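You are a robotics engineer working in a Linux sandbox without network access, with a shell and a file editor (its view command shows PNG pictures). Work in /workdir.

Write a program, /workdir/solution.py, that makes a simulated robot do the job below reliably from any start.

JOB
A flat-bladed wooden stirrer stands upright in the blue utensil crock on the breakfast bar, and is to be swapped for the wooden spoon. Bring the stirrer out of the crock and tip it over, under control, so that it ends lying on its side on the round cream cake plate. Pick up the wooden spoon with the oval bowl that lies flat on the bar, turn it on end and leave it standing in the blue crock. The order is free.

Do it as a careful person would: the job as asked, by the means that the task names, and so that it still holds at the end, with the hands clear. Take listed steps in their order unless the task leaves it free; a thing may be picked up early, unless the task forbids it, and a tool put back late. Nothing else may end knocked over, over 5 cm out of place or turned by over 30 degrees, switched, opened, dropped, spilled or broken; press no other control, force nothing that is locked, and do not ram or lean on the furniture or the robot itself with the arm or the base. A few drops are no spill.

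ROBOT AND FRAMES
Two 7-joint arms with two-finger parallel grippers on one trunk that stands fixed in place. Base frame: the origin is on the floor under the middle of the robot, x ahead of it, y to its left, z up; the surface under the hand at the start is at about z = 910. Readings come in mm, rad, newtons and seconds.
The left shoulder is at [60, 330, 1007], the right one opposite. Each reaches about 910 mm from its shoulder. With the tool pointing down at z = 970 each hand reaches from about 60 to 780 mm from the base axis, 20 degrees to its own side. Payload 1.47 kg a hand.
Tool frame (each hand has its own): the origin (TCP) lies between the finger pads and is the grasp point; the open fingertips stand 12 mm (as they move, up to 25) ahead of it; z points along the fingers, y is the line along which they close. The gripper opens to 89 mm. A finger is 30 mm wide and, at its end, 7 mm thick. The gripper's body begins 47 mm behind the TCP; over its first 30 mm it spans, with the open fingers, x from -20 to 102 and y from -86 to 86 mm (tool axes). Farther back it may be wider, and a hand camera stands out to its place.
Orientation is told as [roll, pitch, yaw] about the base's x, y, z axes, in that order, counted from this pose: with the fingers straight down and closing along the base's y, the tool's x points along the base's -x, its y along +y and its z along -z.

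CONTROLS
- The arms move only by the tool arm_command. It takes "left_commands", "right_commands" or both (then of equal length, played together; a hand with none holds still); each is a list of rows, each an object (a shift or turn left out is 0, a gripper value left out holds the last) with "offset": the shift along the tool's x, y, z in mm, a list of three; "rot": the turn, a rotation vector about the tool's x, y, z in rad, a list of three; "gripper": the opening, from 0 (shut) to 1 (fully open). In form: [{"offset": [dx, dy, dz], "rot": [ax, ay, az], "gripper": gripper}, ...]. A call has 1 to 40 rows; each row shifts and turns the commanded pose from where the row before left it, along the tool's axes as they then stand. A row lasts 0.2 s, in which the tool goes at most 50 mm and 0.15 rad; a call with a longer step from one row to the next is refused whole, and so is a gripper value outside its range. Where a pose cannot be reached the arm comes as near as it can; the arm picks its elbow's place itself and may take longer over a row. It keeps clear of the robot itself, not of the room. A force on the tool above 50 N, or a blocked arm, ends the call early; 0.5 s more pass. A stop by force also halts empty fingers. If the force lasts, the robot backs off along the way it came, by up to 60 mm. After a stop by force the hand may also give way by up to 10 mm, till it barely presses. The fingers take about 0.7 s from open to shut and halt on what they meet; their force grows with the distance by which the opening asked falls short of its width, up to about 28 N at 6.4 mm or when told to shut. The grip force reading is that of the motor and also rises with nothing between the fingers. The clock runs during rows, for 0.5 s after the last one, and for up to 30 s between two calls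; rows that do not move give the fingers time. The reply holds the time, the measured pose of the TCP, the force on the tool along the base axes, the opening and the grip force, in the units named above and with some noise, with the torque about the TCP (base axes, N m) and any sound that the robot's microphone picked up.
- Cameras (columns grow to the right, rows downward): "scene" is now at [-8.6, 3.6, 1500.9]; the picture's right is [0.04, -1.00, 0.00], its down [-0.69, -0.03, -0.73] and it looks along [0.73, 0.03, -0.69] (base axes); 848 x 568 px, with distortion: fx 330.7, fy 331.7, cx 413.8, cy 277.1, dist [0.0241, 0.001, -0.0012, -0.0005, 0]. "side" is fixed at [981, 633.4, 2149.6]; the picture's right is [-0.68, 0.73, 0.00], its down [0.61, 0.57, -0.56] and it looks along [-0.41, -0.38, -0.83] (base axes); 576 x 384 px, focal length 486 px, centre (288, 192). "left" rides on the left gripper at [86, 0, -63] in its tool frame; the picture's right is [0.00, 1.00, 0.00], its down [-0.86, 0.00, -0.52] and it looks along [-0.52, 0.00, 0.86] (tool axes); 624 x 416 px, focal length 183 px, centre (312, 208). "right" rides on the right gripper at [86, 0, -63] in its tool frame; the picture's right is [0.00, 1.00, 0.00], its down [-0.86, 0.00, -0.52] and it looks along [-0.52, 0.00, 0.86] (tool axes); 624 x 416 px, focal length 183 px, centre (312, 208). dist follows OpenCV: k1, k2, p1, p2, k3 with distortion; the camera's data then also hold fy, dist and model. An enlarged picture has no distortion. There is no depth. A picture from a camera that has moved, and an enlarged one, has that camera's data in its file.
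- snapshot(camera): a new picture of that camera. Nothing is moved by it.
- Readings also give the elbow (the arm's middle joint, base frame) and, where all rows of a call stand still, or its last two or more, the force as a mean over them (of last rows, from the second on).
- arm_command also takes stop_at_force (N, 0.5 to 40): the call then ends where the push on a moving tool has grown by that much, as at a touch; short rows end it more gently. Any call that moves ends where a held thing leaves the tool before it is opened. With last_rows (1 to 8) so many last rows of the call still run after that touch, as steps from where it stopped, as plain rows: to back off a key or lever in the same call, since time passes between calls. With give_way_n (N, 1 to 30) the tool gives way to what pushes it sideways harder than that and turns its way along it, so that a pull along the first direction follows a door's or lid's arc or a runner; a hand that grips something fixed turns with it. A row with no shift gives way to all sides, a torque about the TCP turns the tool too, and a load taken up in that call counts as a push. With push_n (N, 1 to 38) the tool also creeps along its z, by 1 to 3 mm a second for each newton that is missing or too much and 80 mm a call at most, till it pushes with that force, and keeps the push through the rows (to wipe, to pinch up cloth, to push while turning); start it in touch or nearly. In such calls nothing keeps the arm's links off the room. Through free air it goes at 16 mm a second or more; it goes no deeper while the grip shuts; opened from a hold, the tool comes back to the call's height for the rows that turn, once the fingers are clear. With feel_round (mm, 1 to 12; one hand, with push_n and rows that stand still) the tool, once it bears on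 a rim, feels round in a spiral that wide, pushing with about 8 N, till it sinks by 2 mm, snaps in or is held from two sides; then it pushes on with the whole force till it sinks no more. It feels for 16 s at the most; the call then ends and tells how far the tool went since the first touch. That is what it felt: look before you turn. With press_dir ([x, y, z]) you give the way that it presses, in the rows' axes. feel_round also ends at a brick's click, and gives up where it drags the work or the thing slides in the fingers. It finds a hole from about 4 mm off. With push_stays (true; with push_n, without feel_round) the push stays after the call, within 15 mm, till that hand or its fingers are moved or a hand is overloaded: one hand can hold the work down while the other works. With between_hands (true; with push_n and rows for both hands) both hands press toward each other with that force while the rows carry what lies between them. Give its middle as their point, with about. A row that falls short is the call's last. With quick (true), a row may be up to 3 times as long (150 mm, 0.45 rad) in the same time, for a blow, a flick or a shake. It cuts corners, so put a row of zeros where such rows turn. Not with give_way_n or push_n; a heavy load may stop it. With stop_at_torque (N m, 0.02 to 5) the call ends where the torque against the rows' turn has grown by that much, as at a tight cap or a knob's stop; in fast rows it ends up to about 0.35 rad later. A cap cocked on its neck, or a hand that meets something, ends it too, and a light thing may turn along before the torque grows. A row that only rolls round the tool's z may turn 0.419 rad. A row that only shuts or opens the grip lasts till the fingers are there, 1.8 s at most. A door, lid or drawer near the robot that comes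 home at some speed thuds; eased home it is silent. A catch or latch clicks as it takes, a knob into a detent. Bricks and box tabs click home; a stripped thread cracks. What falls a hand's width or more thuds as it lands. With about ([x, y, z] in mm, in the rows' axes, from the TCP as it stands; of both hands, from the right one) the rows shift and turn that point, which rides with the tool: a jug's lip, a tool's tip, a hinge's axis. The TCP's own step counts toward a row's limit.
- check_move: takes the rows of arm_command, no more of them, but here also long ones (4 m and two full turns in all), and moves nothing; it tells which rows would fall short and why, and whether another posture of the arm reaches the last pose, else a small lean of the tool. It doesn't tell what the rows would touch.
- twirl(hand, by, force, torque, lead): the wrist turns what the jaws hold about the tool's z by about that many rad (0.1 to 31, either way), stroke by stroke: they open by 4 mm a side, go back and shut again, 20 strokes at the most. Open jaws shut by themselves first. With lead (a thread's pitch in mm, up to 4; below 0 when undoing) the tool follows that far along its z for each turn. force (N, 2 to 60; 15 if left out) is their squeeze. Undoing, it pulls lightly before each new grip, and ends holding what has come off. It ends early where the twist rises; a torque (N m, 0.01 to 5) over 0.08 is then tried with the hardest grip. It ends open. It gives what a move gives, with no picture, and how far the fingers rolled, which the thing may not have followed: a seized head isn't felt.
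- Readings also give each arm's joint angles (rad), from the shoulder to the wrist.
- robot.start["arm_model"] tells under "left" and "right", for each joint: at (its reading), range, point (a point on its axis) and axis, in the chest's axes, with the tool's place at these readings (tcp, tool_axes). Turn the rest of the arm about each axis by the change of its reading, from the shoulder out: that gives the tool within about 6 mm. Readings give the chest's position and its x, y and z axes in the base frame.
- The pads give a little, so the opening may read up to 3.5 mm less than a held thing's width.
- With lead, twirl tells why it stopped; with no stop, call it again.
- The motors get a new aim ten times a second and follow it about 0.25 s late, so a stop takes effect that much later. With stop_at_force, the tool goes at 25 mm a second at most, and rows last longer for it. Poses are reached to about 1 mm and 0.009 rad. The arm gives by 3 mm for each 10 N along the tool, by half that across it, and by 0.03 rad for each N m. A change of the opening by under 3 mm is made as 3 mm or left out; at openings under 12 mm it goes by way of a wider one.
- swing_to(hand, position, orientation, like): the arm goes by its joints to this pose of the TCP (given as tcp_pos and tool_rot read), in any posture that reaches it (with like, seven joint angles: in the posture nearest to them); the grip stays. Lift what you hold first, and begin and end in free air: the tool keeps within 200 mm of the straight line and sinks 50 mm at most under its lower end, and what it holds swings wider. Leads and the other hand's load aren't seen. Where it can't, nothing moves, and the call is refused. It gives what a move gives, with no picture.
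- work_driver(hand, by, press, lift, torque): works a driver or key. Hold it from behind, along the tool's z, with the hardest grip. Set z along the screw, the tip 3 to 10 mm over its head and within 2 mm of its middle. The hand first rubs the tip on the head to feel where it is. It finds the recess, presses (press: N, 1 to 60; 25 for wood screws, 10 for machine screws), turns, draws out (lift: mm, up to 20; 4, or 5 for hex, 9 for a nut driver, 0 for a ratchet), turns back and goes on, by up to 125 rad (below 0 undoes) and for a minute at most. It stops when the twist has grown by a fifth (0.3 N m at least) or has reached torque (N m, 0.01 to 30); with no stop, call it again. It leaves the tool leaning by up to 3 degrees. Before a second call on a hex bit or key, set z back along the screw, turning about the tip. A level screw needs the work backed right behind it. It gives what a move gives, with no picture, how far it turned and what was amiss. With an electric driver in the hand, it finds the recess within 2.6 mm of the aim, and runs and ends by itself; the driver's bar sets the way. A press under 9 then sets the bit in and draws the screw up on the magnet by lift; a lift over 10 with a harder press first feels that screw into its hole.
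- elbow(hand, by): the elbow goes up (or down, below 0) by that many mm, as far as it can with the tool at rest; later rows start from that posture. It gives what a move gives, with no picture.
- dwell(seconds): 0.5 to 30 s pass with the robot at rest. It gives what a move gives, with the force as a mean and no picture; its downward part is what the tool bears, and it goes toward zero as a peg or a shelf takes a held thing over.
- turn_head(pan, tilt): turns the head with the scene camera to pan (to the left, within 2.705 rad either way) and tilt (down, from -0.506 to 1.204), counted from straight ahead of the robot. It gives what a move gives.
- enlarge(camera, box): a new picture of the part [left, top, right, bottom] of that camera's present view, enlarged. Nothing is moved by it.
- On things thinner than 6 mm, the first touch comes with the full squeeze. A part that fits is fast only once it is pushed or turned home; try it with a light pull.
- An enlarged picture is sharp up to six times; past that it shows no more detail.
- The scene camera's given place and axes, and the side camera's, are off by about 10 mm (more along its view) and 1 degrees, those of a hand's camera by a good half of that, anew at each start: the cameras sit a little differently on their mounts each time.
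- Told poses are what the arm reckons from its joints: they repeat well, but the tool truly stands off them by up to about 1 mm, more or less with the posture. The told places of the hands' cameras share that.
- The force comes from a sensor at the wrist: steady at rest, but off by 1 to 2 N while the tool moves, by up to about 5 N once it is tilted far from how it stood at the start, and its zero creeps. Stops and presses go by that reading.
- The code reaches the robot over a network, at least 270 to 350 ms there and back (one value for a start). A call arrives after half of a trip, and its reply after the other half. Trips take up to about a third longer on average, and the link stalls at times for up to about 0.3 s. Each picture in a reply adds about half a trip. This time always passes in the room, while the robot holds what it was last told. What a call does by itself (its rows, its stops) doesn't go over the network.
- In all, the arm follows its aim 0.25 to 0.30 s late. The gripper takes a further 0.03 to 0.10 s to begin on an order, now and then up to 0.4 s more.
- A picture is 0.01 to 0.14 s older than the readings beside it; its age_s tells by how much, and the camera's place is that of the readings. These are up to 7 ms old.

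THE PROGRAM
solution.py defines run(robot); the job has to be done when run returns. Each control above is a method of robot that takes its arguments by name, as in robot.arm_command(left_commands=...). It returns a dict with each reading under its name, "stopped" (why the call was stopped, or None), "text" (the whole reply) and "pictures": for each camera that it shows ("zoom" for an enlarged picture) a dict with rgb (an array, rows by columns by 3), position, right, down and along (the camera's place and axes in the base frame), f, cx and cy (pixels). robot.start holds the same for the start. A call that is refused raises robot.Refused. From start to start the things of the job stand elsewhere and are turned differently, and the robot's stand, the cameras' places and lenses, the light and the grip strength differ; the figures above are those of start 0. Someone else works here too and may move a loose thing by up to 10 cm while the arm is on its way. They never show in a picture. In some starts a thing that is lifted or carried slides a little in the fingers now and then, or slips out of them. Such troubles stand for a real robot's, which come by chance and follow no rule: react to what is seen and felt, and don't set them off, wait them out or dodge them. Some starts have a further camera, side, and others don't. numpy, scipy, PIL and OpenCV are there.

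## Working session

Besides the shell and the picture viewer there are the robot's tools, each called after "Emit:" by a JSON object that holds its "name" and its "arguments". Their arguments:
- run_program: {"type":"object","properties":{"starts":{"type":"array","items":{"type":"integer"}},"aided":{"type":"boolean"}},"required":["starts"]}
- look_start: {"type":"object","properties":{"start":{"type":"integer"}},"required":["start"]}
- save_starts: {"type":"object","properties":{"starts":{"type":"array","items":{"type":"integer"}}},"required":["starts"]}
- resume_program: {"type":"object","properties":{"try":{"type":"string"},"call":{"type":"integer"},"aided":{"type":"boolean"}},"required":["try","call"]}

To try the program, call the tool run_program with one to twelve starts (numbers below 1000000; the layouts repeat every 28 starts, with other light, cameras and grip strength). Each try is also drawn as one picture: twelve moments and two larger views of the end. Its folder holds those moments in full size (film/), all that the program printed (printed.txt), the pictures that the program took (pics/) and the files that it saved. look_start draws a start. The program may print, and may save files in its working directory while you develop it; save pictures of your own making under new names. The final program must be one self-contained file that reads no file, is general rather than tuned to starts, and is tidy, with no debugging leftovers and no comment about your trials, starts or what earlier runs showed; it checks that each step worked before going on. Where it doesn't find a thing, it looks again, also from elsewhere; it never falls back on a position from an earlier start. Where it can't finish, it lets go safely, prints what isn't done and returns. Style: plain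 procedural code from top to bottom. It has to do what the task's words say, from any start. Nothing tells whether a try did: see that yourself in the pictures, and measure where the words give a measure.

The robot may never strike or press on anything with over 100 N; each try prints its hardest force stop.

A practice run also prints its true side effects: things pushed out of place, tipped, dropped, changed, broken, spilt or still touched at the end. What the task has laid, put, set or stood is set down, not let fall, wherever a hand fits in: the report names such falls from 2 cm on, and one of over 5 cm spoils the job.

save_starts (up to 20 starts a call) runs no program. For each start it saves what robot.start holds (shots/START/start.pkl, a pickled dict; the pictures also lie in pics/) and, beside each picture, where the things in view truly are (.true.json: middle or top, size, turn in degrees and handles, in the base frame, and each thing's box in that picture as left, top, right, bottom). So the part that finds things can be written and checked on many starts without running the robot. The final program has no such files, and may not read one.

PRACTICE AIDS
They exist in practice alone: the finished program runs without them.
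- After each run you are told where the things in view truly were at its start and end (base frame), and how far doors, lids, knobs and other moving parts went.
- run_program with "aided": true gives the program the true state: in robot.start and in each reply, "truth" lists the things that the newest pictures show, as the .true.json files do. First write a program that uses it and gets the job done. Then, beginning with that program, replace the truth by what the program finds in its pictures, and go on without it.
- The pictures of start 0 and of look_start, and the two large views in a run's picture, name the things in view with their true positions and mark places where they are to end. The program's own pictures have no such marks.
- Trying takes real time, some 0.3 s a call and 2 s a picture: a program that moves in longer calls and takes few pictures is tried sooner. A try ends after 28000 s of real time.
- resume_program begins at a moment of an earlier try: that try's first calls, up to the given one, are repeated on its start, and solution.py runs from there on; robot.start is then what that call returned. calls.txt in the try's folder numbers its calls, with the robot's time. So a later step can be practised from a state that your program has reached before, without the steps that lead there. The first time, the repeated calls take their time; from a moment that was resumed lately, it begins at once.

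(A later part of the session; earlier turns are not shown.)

```bash
cd /workdir && ls && cat build.sh && wc -l src/*.py solution.py && cat src/a_head.py
```

```text
__pycache__
ba.py
build.sh
common.py
core.py
core_v1.py
fake.py
fing.py
grid.py
mont.py
o1.txt
o2.txt
pics
prof.py
rect.py
runs
shots
skel.py
solution.py
src
src_v1
start0
summ.py
t1.py
t10.py
t11.py
t12.py
t13.py
t14.py
t15.py
t2.py
t3.py
t4.py
t5.py
t6.py
t7.py
t8.py
t9.py
tv.py
v
x0.pkl
#!/bin/sh
cd /workdir; cat src/a_head.py src/b_vision.py src/c_motion.py src/d_find.py src/e_task.py > core.py
if [ "$1" = final ]; then cp core.py solution.py; else cat core.py src/z_debug.py > solution.py; fi
python -m py_compile solution.py; wc -l solution.py
   125 src/a_head.py
   132 src/b_vision.py
   252 src/c_motion.py
   153 src/d_find.py
   324 src/e_task.py
    46 src/exp.py
    31 src/exp2.py
    26 src/exp3.py
    28 src/exp4.py
    21 src/exphead.py
    48 src/kin0.py
    44 src/z_debug.py
  1030 solution.py
  2260 total
"""Swap the wooden stirrer in the blue crock for the wooden spoon, and lay the stirrer on the cake plate.

Lengths are in mm. A pose is a 4 x 4 matrix. A utensil's own frame has its origin at the end of the
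handle, x along the handle towards the head, y across the head and z through the head's face.
"""
import warnings

import cv2
import numpy as np
from scipy.spatial.transform import Rotation

BAR_Z = 910.0
CROCK_FLOOR, CROCK_TOP, CROCK_RADIUS = 918.0, 1070.0, 62.0
PLATE_TOP, PLATE_RADIUS = 929.0, 130.0
TRAY_RIM, TRAY_TOP, TRAY_RADIUS = 937.0, 1060.0, 151.0  # the tray of cruets and grinders
TRAY_FROM_CORNER = np.array([425.0, 215.0])             # from the bar's front right corner
CURTAIN_GAP, PILLAR_BACK = 70.0, 255.0                  # curtain beyond the bar's end, pillar behind its front edge
LENGTH, HANDLE_RADIUS = 298.0, 5.5
GRIP_STANDING, GRIP_LYING = 200.0, 192.0                # from the end of the handle
FULL_OPENING, PARK_Z = 88.8, 1285.0
SWING_STEP = np.array([0.5, 0.5, 0.6, 0.5, 0.9, 0.8, 1.1])
FORBIDDEN = 100.0

# Half width and half thickness at each distance from the end of the handle.
SHAPE = {
    'stirrer': np.array([[0, 2, 2], [3, 5.5, 5.5], [222, 5.5, 5.5], [232, 12.3, 4], [240, 19.8, 3], [248, 26.3, 2.5],
                         [256, 28.7, 2], [293, 28.5, 2], [295.5, 23, 2], [297, 16, 2], [298, 6, 2]]),
    'spoon': np.array([[0, 2, 2], [3, 5.5, 5.5], [213, 5.5, 5.5], [220, 11.5, 5.5], [228, 17.5, 6], [236, 21, 7],
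                       [244, 23, 8], [256, 23.8, 8], [268, 23.2, 8], [276, 21.5, 7], [284, 19, 6], [292, 14, 5],
                       [296, 9.5, 3], [298, 4, 2]]),
}

EX, EY, UP = np.eye(3)
TOOL_DOWN = np.diag([-1.0, 1.0, -1.0])
RANDOM = np.random.default_rng(1)


class Setback(Exception):
    """A step did not work out, and the scene has to be looked at afresh."""


class NoWay(Setback):
    """An arm has no clear way to where it is wanted."""


# ---------------------------------------------------------------- geometry

def norm(v):
    return np.linalg.norm(v, axis=-1)


def unit(v):
    return v / (norm(v)[..., None] + 1e-9)


def xyz(x, y, z):
    return np.stack(np.broadcast_arrays(x, y, z), -1).astype(float)


def heading(azimuth, rise=0.0):
    """Unit vectors for directions in degrees."""
    a, r = np.radians(azimuth), np.radians(rise)
    return xyz(np.cos(a) * np.cos(r), np.sin(a) * np.cos(r), np.sin(r))


def azimuth_of(v):
    return np.degrees(np.arctan2(v[..., 1], v[..., 0]))


def pose(place, x=EX, z=UP):
    """Poses at a place, with the given x axis and a z axis as near as may be to the given one."""
    place, x, z = np.broadcast_arrays(place, unit(x), z)
    y = unit(np.cross(z, x))
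    m = np.zeros(place.shape[:-1] + (4, 4))
    m[..., :3, :] = np.stack([x, y, np.cross(x, y), place], -1)
    m[..., 3, 3] = 1
    return m


def shift(x=0.0, y=0.0, z=0.0):
    return pose(xyz(x, y, z))


def roll(degrees):
    a = np.radians(degrees)
    return pose(np.zeros(3), EX, xyz(0, -np.sin(a), np.cos(a)))


def pitch(degrees):
    return pose(np.zeros(3), heading(0, -degrees), heading(0, 90 - degrees))


def apply(poses, points):
    return points @ np.swapaxes(poses[..., :3, :3], -1, -2) + poses[..., None, :3, 3]


def between(a, b, share):
    """The poses that lie this share of the way from a to b."""
    turn = Rotation.from_matrix(np.swapaxes(a[..., :3, :3], -1, -2) @ b[..., :3, :3]).as_rotvec()
    m = a + (b - a) * share
    m[..., :3, :3] = a[..., :3, :3] @ Rotation.from_rotvec(turn * share).as_matrix()
    return m


def grid(*values):
    return [g.ravel().astype(float) for g in np.meshgrid(*values, indexing='ij')]


def evolve(score, crowd, rounds, size=100):
    """Differential evolution. Returns the fittest rows, best first, and the best score."""
    value = score(crowd)
    for _ in range(rounds):
        order = np.argsort(-value)[:size]
        crowd, value = crowd[order], value[order]
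        lead, a, b = RANDOM.integers(0, size // 5, size), RANDOM.permutation(size), RANDOM.permutation(size)
        trial = crowd + RANDOM.uniform(0.3, 0.9, (size, 1)) * (crowd[lead] - crowd + crowd[a] - crowd[b])
        tried = score(trial)
        better = tried > value
        crowd[better], value[better] = trial[better], tried[better]
    return crowd[np.argsort(-value)], value.max()


def scatter(middle, spread, count):
    return np.asarray(middle, float) + RANDOM.uniform(-1, 1, (count, len(spread))) * spread
```

```bash
cd /workdir && cat src/b_vision.py
```

```text
# ---------------------------------------------------------------- seeing

def project(picture, points):
    d = (points - picture['position']) @ np.array([picture['right'], picture['down'], picture['along']]).T
    x, y = d[..., 0] / np.maximum(d[..., 2], 1), d[..., 1] / np.maximum(d[..., 2], 1)
    if 'dist' in picture:
        k1, k2, p1, p2, k3 = picture['dist']
        r = np.minimum(x * x + y * y, 4)
        g = 1 + r * (k1 + r * (k2 + r * k3))
        x, y = x * g + 2 * p1 * x * y + p2 * (r + 2 * x * x), y * g + p1 * (r + 2 * y * y) + 2 * p2 * x * y
    return np.stack([picture['cx'] + picture['f'] * x, picture['cy'] + picture.get('fy', picture['f']) * y], -1)


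def sample(field, pixels):
    """Values of an image at rows of pixel places; nan outside it."""
    return cv2.remap(field, np.clip(pixels, -9, 9999).astype(np.float32), None, cv2.INTER_LINEAR,
                     borderMode=cv2.BORDER_CONSTANT, borderValue=(np.nan,) * 4)


def add_colours(picture):
    """Add maps of how wooden, blue, cream and dark each pixel is, judged against the grey of the bar."""
    rgb = picture['rgb'].astype(np.float32)
    x, y = np.meshgrid(np.arange(380, 950, 12), np.arange(-150, 650, 12))
    bar = sample(rgb, project(picture, xyz(x, y, BAR_Z))).reshape(-1, 3)
    bar = bar[np.isfinite(bar[:, 0])]
    bar = (bar if len(bar) > 100 else rgb.reshape(-1, 3)) + 1
    bar = bar[bar.mean(1) >= np.percentile(bar.mean(1), 30)]
    rgb /= np.median(bar / bar.mean(1, keepdims=True), 0) * np.median(bar.mean(1))
    red, green, blue = np.moveaxis(np.log(rgb + 0.2), -1, 0)
    redness, yellowness, warmth = red - green, green - blue, red - blue
    picture['light'] = np.log(rgb.mean(-1) + 0.1)
    picture['wood'] = np.tanh(np.maximum(0, np.minimum(redness, yellowness) - np.maximum(0, yellowness - 0.45)) / 0.2)
    picture['blue'] = np.clip(-warmth / 0.9, 0, 1)
    picture['cream'] = np.clip(warmth / 0.22, -0.5, 1) * 0.5 + np.clip(picture['light'], -0.5, 0.5)
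    picture['dark'] = np.clip(-picture['light'] / 1.6, 0, 1)
    return picture


def contrast(picture, maps, edge, core, reach):
    """How much an outline stands out, by its colour and, where it has that colour, by any step in brightness.

    Each edge point comes with a core point inside the shape.
    """
    at = project(picture, edge)
    inward = project(picture, core) - at
    share = reach / (norm(inward)[..., None] + 1e-6)
    inside = sample(maps, at + inward * np.minimum(share, 1))
    step = inside - sample(maps, at - inward * share)
    return np.nan_to_num(step[..., 0] + inside[..., 0] * np.minimum(abs(step[..., 1]), 0.35)).mean(-1)


def fit(pictures, colour, outline, guesses, blurs=(3.0, 1.5, 0.7), rounds=18):
    """The parameters, within the span of the guesses, whose outline stands out best, and how well it does."""
    low, high = guesses.min(0), guesses.max(0)
    shading = 0.7 if colour == 'wood' else 0.0
    for blur in blurs:
        maps = [cv2.GaussianBlur(np.dstack([p[colour], shading * p['light']]), (0, 0), blur) for p in pictures]

        def score(rows):
            steps = [contrast(p, m, *outline(rows, p['position']), 1 + 1.3 * blur) for p, m in zip(pictures, maps)]
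            return np.mean(steps, 0) - ((rows < low) | (rows > high)).any(1)

        guesses, quality = evolve(score, guesses, rounds)
        best = guesses[0]
        guesses = np.r_[guesses, scatter(best, (high - low) / 60, 60)]
    return best, quality


def finger_outline(errors, eye):
    """Edges of the open fingers in the tool frame, as they look from a camera that is off by these errors."""
    edge = np.r_[np.linspace([-14, 45.3, -22], [-14, 45.3, 9], 8), np.linspace([-11, 45.3, 11.5], [11, 45.3, 11.5], 8),
                 np.linspace([15.5, 47, 11], [15.5, 51, 11], 4), np.linspace([15.5, 52, 9], [15.5, 53, -20], 10)]
    inward = np.repeat([[5, 0, 0], [0, 0, -5], [0, 0, -5], [0, -5, 0]], [8, 8, 4, 10], 0)
    return [np.r_[p, p * [1, -1, 1]] - errors[:, None] for p in (edge, edge + inward)]


def crock_outline(places, eye):
    """The border of the crock's blue outer wall."""
    facing = azimuth_of(eye[:2] - places)[:, None]
    flank = np.degrees(np.arccos(np.minimum(59 / norm(eye[:2] - places), 1)))[:, None]
    arc, height = np.linspace(-0.8, 0.8, 9), np.linspace(925, 1055, 8)
    around = np.r_[arc, arc, np.ones(8), -np.ones(8)]
    z = np.r_[np.full(9, 1066), np.full(9, 912), height, height]
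    middle = xyz(places[:, :1], places[:, 1:], 0)
    radius = np.interp(z, [912, 1066], [55, 61.5])[:, None]
    edge = middle + radius * heading(facing + flank * around) + z[:, None] * UP
    core = middle + radius * heading(facing + flank * around * (abs(around) < 1))
    return edge, core + np.where(abs(around) < 1, 990, z)[:, None] * UP


def disc_outline(z):
    """Outline of a level disc; rows of x, y and radius."""
    def outline(rows, eye):
        middle = xyz(rows[:, :1], rows[:, 1:2], z)
        return middle + rows[:, 2:, None] * heading(np.arange(0, 360, 7.5)), middle
    return outline


def utensil_outline(kind, place, start=0.0):
    """Outline of a utensil from this distance along its handle on; place turns rows of parameters into its poses."""
    shape = SHAPE[kind]
    along = np.r_[0, 0.5, np.arange(5, 215, 12), np.arange(217, 294, 5.5), 295.5, 297, 298]
    along = along[along >= start]
    size = xyz(0, np.interp(along, shape[:, 0], shape[:, 1]), np.interp(along, shape[:, 0], shape[:, 2]))
    spine, core = along[:, None] * EX, np.clip(along, 12, 275)[:, None] * EX

    def outline(rows, eye):
        poses = place(rows)
        sight = np.einsum('nji,nj->ni', poses[:, :3, :3], eye - poses[:, :3, 3])
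        flank = size * unit(size * np.cross(EX, sight)[:, None])
        return apply(poses, np.concatenate([spine + flank, spine - flank], 1)), apply(poses, np.r_[core, core])
    return outline


def lying_pose(rows):
    """Rows of: x, y and z of the middle, heading, slope."""
    return pose(rows[..., :3], heading(rows[..., 3], rows[..., 4])) @ shift(-LENGTH / 2)


def standing_pose(crock, rows):
    """Rows of: heading and radius of the spot where it passes the rim, the foot's offset that way and across, twist."""
    outward, across = heading(rows[..., 0]), heading(rows[..., 0] + 90)
    foot = xyz(*crock, CROCK_FLOOR) + rows[..., 2:3] * outward + rows[..., 3:4] * across
    rim = xyz(*crock, CROCK_TOP) + rows[..., 1:2] * outward
    return pose(foot, rim - foot, heading(rows[..., 0] + rows[..., 4]))


def held_pose(rows):
    """Rows of: distance of the grip from the handle's end, y and z there in the tool frame, pitch, roll."""
    return shift(0, rows[..., 1], rows[..., 2]) @ pitch(rows[..., 3]) @ roll(rows[..., 4]) @ shift(-rows[..., 0])
```

```bash
cd /workdir && cat src/c_motion.py src/d_find.py
```

```text
# ---------------------------------------------------------------- the arms and what is in their way

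def read_arm(start, hand):
    model, chest, axes = start['arm_model'][hand], np.array(start['chest position']), np.array(start['chest axes'])
    axis, tool_axes = unit(np.array(model['axis']) @ axes), np.array(model['tool_axes']) @ axes
    return dict(at=np.array(model['at']), range=np.array(model['range']), axis=axis,
                point=np.array(model['point']) @ axes + chest, skew=np.cross(np.eye(3), axis[:, None]),
                tool=pose(np.array(model['tcp']) @ axes + chest, tool_axes[0], tool_axes[2]))


def forward(arm, q):
    """Tool poses, joint places and joint axes for rows of joint angles."""
    angle = (q - arm['at'])[..., None, None]
    m, points, axes = np.tile(np.eye(4), (len(q), 1, 1)), [], []
    for i, (point, skew) in enumerate(zip(arm['point'], arm['skew'])):
        points.append(m[:, :3, :3] @ point + m[:, :3, 3])
        axes.append(m[:, :3, :3] @ arm['axis'][i])
        m[:, :3, :3] = m[:, :3, :3] @ (np.eye(3) + np.sin(angle[:, i]) * skew + (1 - np.cos(angle[:, i])) * (skew @ skew))
        m[:, :3, 3] = points[-1] - m[:, :3, :3] @ point
    return m @ arm['tool'], np.stack(points, 1), np.stack(axes, 1)


def inverse(arm, goals, q, rounds):
    """Joint angles for the goals, by the least change from q, and whether they get there."""
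    for _ in range(rounds):
        tool, points, axes = forward(arm, q)
        turn = Rotation.from_matrix(goals[:, :3, :3] @ np.swapaxes(tool[:, :3, :3], 1, 2)).as_rotvec()
        error = np.c_[(goals - tool)[:, :3, 3] / 300, turn]
        effect = np.concatenate([np.cross(axes, tool[:, None, :3, 3] - points) / 300, axes], 2)
        step = (effect @ np.linalg.solve(np.swapaxes(effect, 1, 2) @ effect + 1e-3 * np.eye(6), error[..., None]))[..., 0]
        step *= np.minimum(1, 0.4 / (abs(step).max(1, keepdims=True) + 1e-9))
        q = np.clip(q + step, arm['range'][:, 0] + 0.15, arm['range'][:, 1] - 0.15)
    return q, norm(error) < 0.005


def fingertip(opening):
    """How far the fingertips stand ahead of the TCP."""
    return np.sqrt(55 ** 2 - (35.5 - (FULL_OPENING - opening) / 2) ** 2) - 30


def utensil_balls(place):
    balls = np.array([[s, 0, 0, 9] for s in range(5, 230, 22)] + [[s, y, 0, 13] for s in (250, 270, 288) for y in (-17, 0, 17)])
    return apply(place, balls[:, :3]), balls[:, 3]


def body_balls(w, hand, q, opening):
    """Balls that cover the arm, the gripper's body and the fingers: middles and radii of each group."""
    tool, points, axes = forward(w['arm'][hand], q)
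    sign = 1 if hand == 'right' else -1
    shoulder, elbow, wrist = points[:, 1], points[:, 3], points[:, 4]
    upper, fore, across, hinge = points[:, 2] - shoulder, sign * axes[:, 4], sign * axes[:, 3], sign * axes[:, 5]
    bend = wrist - 342 * fore
    arm = [(shoulder + 0.35 * upper + sign * 80 * axes[:, 1], 45), (shoulder + 0.45 * upper, 55), (shoulder + 0.75 * upper, 55),
           (elbow + 60 * across, 48), (elbow, 55), (elbow - 85 * across, 50), (bend + 85 * fore - 85 * across, 50),
           (bend + 90 * fore, 48), (bend + 150 * fore, 48), (bend + 210 * fore, 48), (bend + 275 * fore - 40 * hinge, 45),
           (wrist - 70 * hinge, 45), (wrist, 55), (points[:, 6] - 97 * tool[:, :3, 2], 50), (points[:, 6] - 45 * tool[:, :3, 2], 45)]
    half, tip = opening / 2, fingertip(opening)
    body = np.array([[0, 0, -150, 48], [70, 0, -105, 15]] + [
        b for s in (-1, 1) for b in ([0, s * 22, -88, 40], [-42, s * 15, -93, 22], [-42, s * 15, -120, 22],
                                     [97, s * 8, -68, 22], [0, s * (half + 24), -55, 18], [0, s * (half + 10), tip - 45, 17])])
    fingers = np.array([[x, s * (half + 4), tip - z, 9] for s in (-1, 1) for x in (-7, 7) for z in (8, 24)])
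    return ((np.stack([p for p, _ in arm], 1), np.array([r + 12 for _, r in arm])),
            (apply(tool, body[:, :3]), body[:, 3]), (apply(tool, fingers[:, :3]), fingers[:, 3])), tool


def gap_to_balls(balls, others):
    (a, ra), (b, rb) = balls, others
    square = (a * a).sum(-1)[..., None] + (b * b).sum(-1)[..., None, :] - 2 * a @ np.swapaxes(b, -1, -2)
    return (np.sqrt(np.maximum(square, 0)) - ra[:, None] - rb).min((-1, -2))


def gap_to_corner(balls, a, b):
    """Gap between balls and the solid where both of these distances are negative."""
    return (np.hypot(np.maximum(a, 0), np.maximum(b, 0)) + np.minimum(np.maximum(a, b), 0) - balls[1]).min(-1)


def gap_to_drum(balls, middle, radius, top):
    return gap_to_corner(balls, norm(balls[0][..., :2] - middle) - radius, balls[0][..., 2] - top)


def clearance(w, hand, q, opening, working=False):
    """Least gap to the surroundings in each posture. While working, the contacts that the work needs don't count."""
    (arm, body, fingers), tool = body_balls(w, hand, q, opening)
    load = [utensil_balls(tool @ held_pose(w['grip']))] if w['holder'] == hand else []
    beside = body_balls(w, other_than(hand), joints(w, other_than(hand))[None], FULL_OPENING)[0]
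    head = np.array([[-30, 0, z] for z in range(950, 1450, 70)] + [[-40, 0, 1500]]), np.array([60] * 8 + [120])
    front, end = w['corner']
    gaps = [gap_to_balls(part, (arm[0][:, :9], arm[1][:9])) for part in [body, fingers] + load]
    for part in [arm, body, fingers] + load:
        x, y, z = np.moveaxis(part[0], -1, 0)
        gaps += [gap_to_balls(part, (thing[0], thing[1] + 25)) for thing in (*beside[:2], head)]
        gaps += [(y - (end - CURTAIN_GAP) - part[1]).min(-1), gap_to_corner(part, y - end, front + PILLAR_BACK - x),
                 gap_to_drum(part, *w['clutter'])]
        if w['crock'] is None:
            continue
        if not working or part is arm or part is body:
            gaps += [(z - BAR_Z - part[1]).min(-1), gap_to_drum(part, w['plate'], PLATE_RADIUS, PLATE_TOP)]
        if not working or part is arm or part is body or part is fingers:
            gaps.append(gap_to_drum(part, w['crock'], CROCK_RADIUS, CROCK_TOP))
        if w['standing'] is not None and not (working and w['at_crock']):
            gaps.append(gap_to_balls(part, utensil_balls(w['standing'])) - 10)
    return np.min(gaps, 0)


def crowding(gap):
    return 3 * np.maximum(0, 1 - gap / 35) ** 2 + FORBIDDEN * (gap < 2)


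def awkwardness(arm, q):
    room = np.minimum(q - arm['range'][:, 0], arm['range'][:, 1] - q)
    strain = np.c_[np.maximum(0, 0.5 - room), np.maximum(0, 1.0 - q[:, 3]), np.maximum(0, q[:, 5] - 2.2)]
    return 10 * (strain ** 2).sum(1) + (q ** 2) @ [0.1, 0.2, 0.15, 0, 0.08, 0, 0.02]


# ---------------------------------------------------------------- moving

def other_than(hand):
    return 'left' if hand == 'right' else 'right'


def joints(w, hand):
    return np.array(w['now'][hand + '_joint angles'])


def tool_pose(w, hand):
    axes = Rotation.from_euler('xyz', w['now'][hand + '_tool_rot']).as_matrix() @ TOOL_DOWN
    return pose(np.array(w['now'][hand + '_tcp_pos']), axes[:, 0], axes[:, 2])


def opening_of(w, hand):
    return w['now'][hand + '_opening']


def command(w, hand, control, may_touch=False, /, **arguments):
    """Run one moving control and check how it went. Tells whether it ended on a touch."""
    w['bias'].pop(hand, None)
    try:
        reply = control(**arguments)
    except w['robot'].Refused as refusal:
        raise Setback(f'the {hand} arm refused a move: {refusal}')
    w['now'].update(reply)
    if w['holder'] == hand and opening_of(w, hand) < 4:
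        w['holder'] = None
        raise Setback(f'the {w["kind"]} slipped out of the {hand} hand')
    if reply['stopped'] and not (may_touch and 'as much as was asked' in reply['stopped']):
        raise Setback(reply['stopped'])
    return bool(reply['stopped'])


def play(w, hand, rows, **arguments):
    return command(w, hand, w['robot'].arm_command, 'stop_at_force' in arguments, **{hand + '_commands': rows}, **arguments)


def set_opening(w, hand, opening):
    play(w, hand, [dict(gripper=opening / FULL_OPENING)])


def glide(w, hand, goal, step=20.0, **arguments):
    """Move the tool along a straight line. Tells whether it ended on a touch."""
    here = tool_pose(w, hand)
    turn = Rotation.from_matrix(here[:3, :3].T @ goal[:3, :3]).as_rotvec()
    count = int(np.clip(np.ceil(max(norm((goal - here)[:3, 3]) / step, norm(turn) / 0.08)), 1, 40))
    rows = [dict(offset=((goal - here)[:3, 3] @ between(here, goal, i / count)[:3, :3] / count).tolist(),
                 rot=(turn / count).tolist()) for i in range(count)]
    touched = play(w, hand, rows, **arguments)
    if not touched and norm((goal - tool_pose(w, hand))[:3, 3]) > 8:
        raise Setback(f'the {hand} hand fell short of its goal')
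    return touched


def find_route(w, hand, goal):
    """Postures that lead to the goal through free air, with a load kept over the bar; None if there are none."""
    here, opening, share = joints(w, hand), opening_of(w, hand), np.linspace(0, 3, 37)
    blend = np.maximum(0, 1 - abs(share[:, None] - np.arange(4)))
    straight = np.linspace(here, goal, 4)
    end_gaps = clearance(w, hand, straight[[0, 3]], opening)
    allowance = np.maximum(0, np.maximum(30 - end_gaps[0] - 70 * share, 30 - end_gaps[1] - 70 * (3 - share)))

    def knots(detours):
        return straight + np.pad(detours.reshape(-1, 2, 7), [(0, 0), (1, 1), (0, 0)])

    def risk(detours):
        q = (blend @ knots(detours)).reshape(-1, 7)
        gap = clearance(w, hand, q, opening).reshape(len(detours), -1) + allowance
        place = forward(w['arm'][hand], q)[0][:, :3, 3].reshape(len(detours), -1, 3)
        overhang = np.maximum(0, w['corner'][0] + 70 - place[..., 0]).max(1) * (w['holder'] == hand)
        beyond = (abs(q - w['arm'][hand]['range'].mean(1)) > np.ptp(w['arm'][hand]['range'], axis=1) / 2 - 0.12)
        cost = crowding(gap.min(1) - 10) + crowding(gap - 10).mean(1) + overhang / 40
        return cost + FORBIDDEN * beyond.reshape(len(detours), -1, 7)[:, 4:-4].any((1, 2)), norm(np.diff(place, axis=1)).sum(1)

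    def score(detours):
        cost, length = risk(detours)
        return -cost - length / 500 - 0.3 * norm(detours)

    best = np.zeros((1, 14))
    if risk(best)[0][0] > 0.3:
        guesses = RANDOM.normal(0, 1, (200, 14)) * RANDOM.uniform(0.05, 0.6, (200, 1))
        guesses[:, 7:] += guesses[:, :7] * 0.7
        best = evolve(score, np.r_[best, guesses], 14, 40)[0][:1]
    if risk(best)[0][0] >= FORBIDDEN:
        return None
    corners, route = (knots(best)[0] if best.any() else straight[[0, 3]]), []
    for a, b in zip(corners, corners[1:]):
        route += list(np.linspace(a, b, int((abs(b - a) / SWING_STEP).max()) + 2)[1:])
    return route


def swing(w, hand, q):
    goal = forward(w['arm'][hand], q[None])[0][0]
    with warnings.catch_warnings():
        warnings.simplefilter('ignore')
        angles = Rotation.from_matrix(goal[:3, :3] @ TOOL_DOWN).as_euler('xyz')
    command(w, hand, w['robot'].swing_to, hand=hand, position=goal[:3, 3].tolist(), orientation=angles.tolist(), like=q.tolist())


def rank_postures(w, hand, stages, price):
    """Options and starting postures from which all stages can be reached in straight moves, best first."""
    arm, here, opening = w['arm'][hand], joints(w, hand), opening_of(w, hand)
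    odds = np.exp(-0.6 * (price - price.min()))
    option = RANDOM.choice(len(price), min(2000, 120 * len(price)), p=odds / odds.sum())
    seeds = scatter([0.2, -0.1, 0, 1.6, 0, 0.7, 0], [0.9, 0.6, 1.1, 0.4, 1.6, 1.3, 2.4], len(option))
    seeds[::4] = here
    for rounds in (22, 12, 12):
        q, reached = inverse(arm, stages[0, option], seeds, rounds)
        cost = price[option] + 0.2 * norm(q - here) + crowding(clearance(w, hand, q, opening) - 8) + FORBIDDEN * ~reached
        walk, worst, gap = q, awkwardness(arm, q), np.full(len(q), np.inf)
        for a, b in zip(stages[:, option], stages[1:, option]):
            for share in (1 / 3, 2 / 3, 1):
                before, (walk, reached) = walk, inverse(arm, between(a, b, share), walk, 5)
                cost += FORBIDDEN * ~reached + 5 * np.maximum(0, abs(walk - before).max(1) - 0.35)
                worst = np.maximum(worst, awkwardness(arm, walk))
                gap = np.minimum(gap, clearance(w, hand, walk, opening, working=True))
        cost += worst + crowding(gap + np.clip(gap, 0, 20))
        order = np.argsort(cost)[:50]
        ranking = [(option[i], q[i]) for i in order if cost[i] < FORBIDDEN]
        option, seeds = np.tile(option[order], 8), np.tile(q[order], (8, 1))
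        seeds[len(order):] += RANDOM.normal(0, 0.25, seeds[len(order):].shape)
    return ranking


def travel(w, hand, stages, price):
    """Go to the first stage of the best option; stages holds a pose for each stage and option. Returns the option."""
    for option, q in rank_postures(w, hand, stages, price)[::12]:
        route = find_route(w, hand, q)
        if route is not None:
            for posture in route:
                swing(w, hand, posture)
            return option
    raise NoWay(f'no clear way was found for the {hand} arm')


# ---------------------------------------------------------------- finding the things

def look(w, camera, box=None):
    """A picture, or an enlarged part of one, with what is known of the camera's error put right."""
    if box is None:
        picture = dict(w['robot'].snapshot(camera=camera)['pictures'][camera])
    else:
        picture = dict(w['robot'].enlarge(camera=camera, box=box)['pictures']['zoom'])
    picture['position'] = picture['position'] + w['bias'].get(camera, 0)
    if camera in w['mount']:
        picture['position'] += tool_pose(w, camera)[:3, :3] @ w['mount'][camera]
    return add_colours(picture)


def in_tool_frame(picture, tool):
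    axes = {name: picture[name] @ tool[:3, :3] for name in ('right', 'down', 'along')}
    return dict(picture, position=(picture['position'] - tool[:3, 3]) @ tool[:3, :3], **axes)


def find_mount(w, hand):
    """How far a hand's camera sits off its told place, from where it sees the open fingers."""
    pictures = [w['first'][hand], in_tool_frame(look(w, hand), tool_pose(w, hand))]
    error, quality = fit(pictures, 'dark', finger_outline, scatter([0, 0, 0], [22, 18, 22], 3000))
    return error if quality > 0.15 else np.zeros(3)


def find_crock(pictures, near, span):
    place, quality = fit(pictures, 'blue', crock_outline, scatter(near, [span, span], 300 + 4 * span))
    if quality < 0.12:
        raise Setback('the crock was not found')
    return place


def find_plate(pictures, near, span):
    rows = scatter([*near, PLATE_RADIUS], [span, span, 7], 500 + 8 * span)
    row, quality = fit(pictures, 'cream', disc_outline(PLATE_TOP - 1), rows)
    if quality < 0.15:
        raise Setback('the plate was not found')
    return row[:2]


def find_tray(w, pictures):
    """The tray of cruets has to be kept clear of, and it marks the end of the bar."""
    rows = scatter([750, -250, TRAY_RADIUS], [250, 250, 4], 6000)
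    row, quality = fit(pictures, 'dark', disc_outline(TRAY_RIM), rows)
    if quality < 0.16:
        raise Setback('the tray of cruets was not found')
    w.update(tray=row[:2], corner=row[:2] - TRAY_FROM_CORNER, clutter=(row[:2], TRAY_RADIUS + 5, TRAY_TOP))


def find_standing(w, pictures):
    """The pose of the utensil that may stand in the crock, or None."""
    if w['in_crock'] is None:
        return None
    rows = scatter([0, 50, 0, 0, 90], [200, 8, 46, 26, 110], 5000)
    if w['stance'] is not None:
        rows = np.r_[rows, scatter(w['stance'], [8, 2, 6, 6, 12], 300)]
    outline = utensil_outline(w['in_crock'], lambda stances: standing_pose(w['crock'], stances), 155)
    stance, quality = fit(pictures, 'wood', outline, rows, (4.0, 2.0, 1.0), 25)
    if quality < 0.27:
        return None
    w['stance'] = stance
    return standing_pose(w['crock'], stance)


def refit_lying(picture, kind, row, span):
    return fit([picture], 'wood', utensil_outline(kind, lying_pose), scatter(row, span, 2000), (5.0, 2.0, 1.0), 22)


def blot_out(picture, middles, radii):
    """Wipe these balls from a picture's wood map."""
    for middle, radius in zip(middles, radii):
        size = (radius + 10) * picture['f'] / max(100, (middle - picture['position']) @ picture['along'])
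        cv2.circle(picture['wood'], np.clip(project(picture, middle), -999, 9999).astype(int).tolist(), int(size), 0, -1)


def search_bar(w, picture):
    """The best guess at a utensil that lies anywhere on the bar, as a row for lying_pose, and its quality."""
    heads = scatter([*(w['corner'] + [350, 620]), BAR_Z + 14], [400, 670, 10], 200000)
    wood = sample(cv2.GaussianBlur(picture['wood'], (0, 0), 2), project(picture, heads.reshape(400, -1, 3)))
    odds = (np.nan_to_num(wood).ravel() ** 4 + 1e-5) * np.where((heads[:, :2] > w['corner']).all(1), 1, 0.05)
    heads, facing = heads[RANDOM.choice(len(heads), 12000, p=odds / odds.sum())], RANDOM.uniform(-200, 200, 12000)
    rows = np.c_[heads - 110 * heading(facing), facing, 0 * facing]
    return fit([picture], 'wood', utensil_outline('spoon', lying_pose), rows[(rows[:, :2] > w['corner']).all(1)])


def judge_lying(w, camera, picture, row):
    """From an enlarged picture: how much more this is like the spoon than the stirrer, and its row; None if neither."""
    middle, size = project(picture, row[:3]), np.array(picture['rgb'].shape[1::-1])
    half = 230 * picture['f'] / ((row[:3] - picture['position']) @ picture['along'])
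    box = np.r_[np.clip(middle - half, 0, size - 20), np.clip(middle + half, 20, size)]
    close = look(w, camera, box.astype(int).tolist())
    fits = {kind: refit_lying(close, kind, row, [35, 35, 25, 8, 3]) for kind in SHAPE}
    row, quality = max(fits.values(), key=lambda found: found[1])
    if quality < 0.35:
        return None
    sight = row[:3] - picture['position']
    height = PLATE_TOP + 4 if norm(row[:2] - w['plate']) < PLATE_RADIUS else BAR_Z + 6
    row = np.r_[row[:3] + sight * (height - row[2]) / sight[2], row[3], 0]
    likeness = {kind: fits[kind][1] + 0.12 * (norm(row[:2] - w['lay_at'].get(kind, np.inf)) < 120) for kind in SHAPE}
    return likeness['spoon'] - likeness['stirrer'] + 0.04, row


def find_lying(w, camera, picture):
    """The utensils that lie in view, by kind, as rows for lying_pose."""
    picture, found = dict(picture, wood=picture['wood'].copy()), []
    kinds = [kind for kind in SHAPE if w['standing'] is None or kind != w['in_crock']]
    blot_out(picture, xyz(*w['tray'], [BAR_Z + 40, BAR_Z + 80]), [95, 95])
    if w['standing'] is not None:
        blot_out(picture, *utensil_balls(w['standing']))
    for _ in range(len(kinds) + 1):
        row, quality = search_bar(w, picture)
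        blot_out(picture, *utensil_balls(lying_pose(row)))
        verdict = judge_lying(w, camera, picture, row) if quality > 0.2 else None
        if verdict is not None:
            found.append(verdict)
        if len(found) == len(kinds):
            break
    found.sort(key=lambda verdict: verdict[0])
    if len(found) < len(kinds):
        kinds = ['spoon' if likeness > 0 else 'stirrer' for likeness, _ in found]
    lying = {kind: row for kind, (_, row) in zip(kinds, found)}
    w['lay_at'].update({kind: row[:2] for kind, row in lying.items()})
    return lying


def survey(w, camera):
    """With both hands parked, find the crock, the plate and what stands in the crock. Returns what lies about."""
    w['bias'] = {}
    pictures = {name: look(w, name) for name in ('scene', 'left', 'right')}
    rough = find_crock([pictures['scene']], [600, 50], 500)
    crock = find_crock([pictures['left'], pictures['right']], rough, 80)
    for name, picture in pictures.items():
        place, quality = fit([picture], 'blue', crock_outline, scatter(crock, [80, 80], 600))
        if quality > 0.15:
            w['bias'][name] = np.r_[crock - place, 0]
            picture['position'] = picture['position'] + w['bias'][name]
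    plate = find_plate([pictures['right']], find_plate([pictures['scene']], [550, -150], 450), 50)
    if w['tray'] is None:
        find_tray(w, [pictures['scene'], pictures['right']])
    w.update(crock=crock, plate=plate)
    w['standing'] = find_standing(w, list(pictures.values()))
    return find_lying(w, camera, pictures[camera])


def measure_load(w, hand, span=(45, 2.5, 0, 25, 40)):
    """See from its head how the utensil sits in the fingers. One view tells its pitch or its depth, but not both."""
    picture = in_tool_frame(look(w, hand), tool_pose(w, hand))
    rows = scatter(w['grip'] * [1, 0, 1, 1, 1], span, 4000)
    rows = np.r_[rows, scatter(w['grip'], np.minimum(span, 3), 200)]
    row, quality = fit([picture], 'wood', utensil_outline(w['kind'], held_pose, 215), rows, (8.0, 3.0, 1.2), 25)
    if quality > 0.2:
        w['grip'] = row
```

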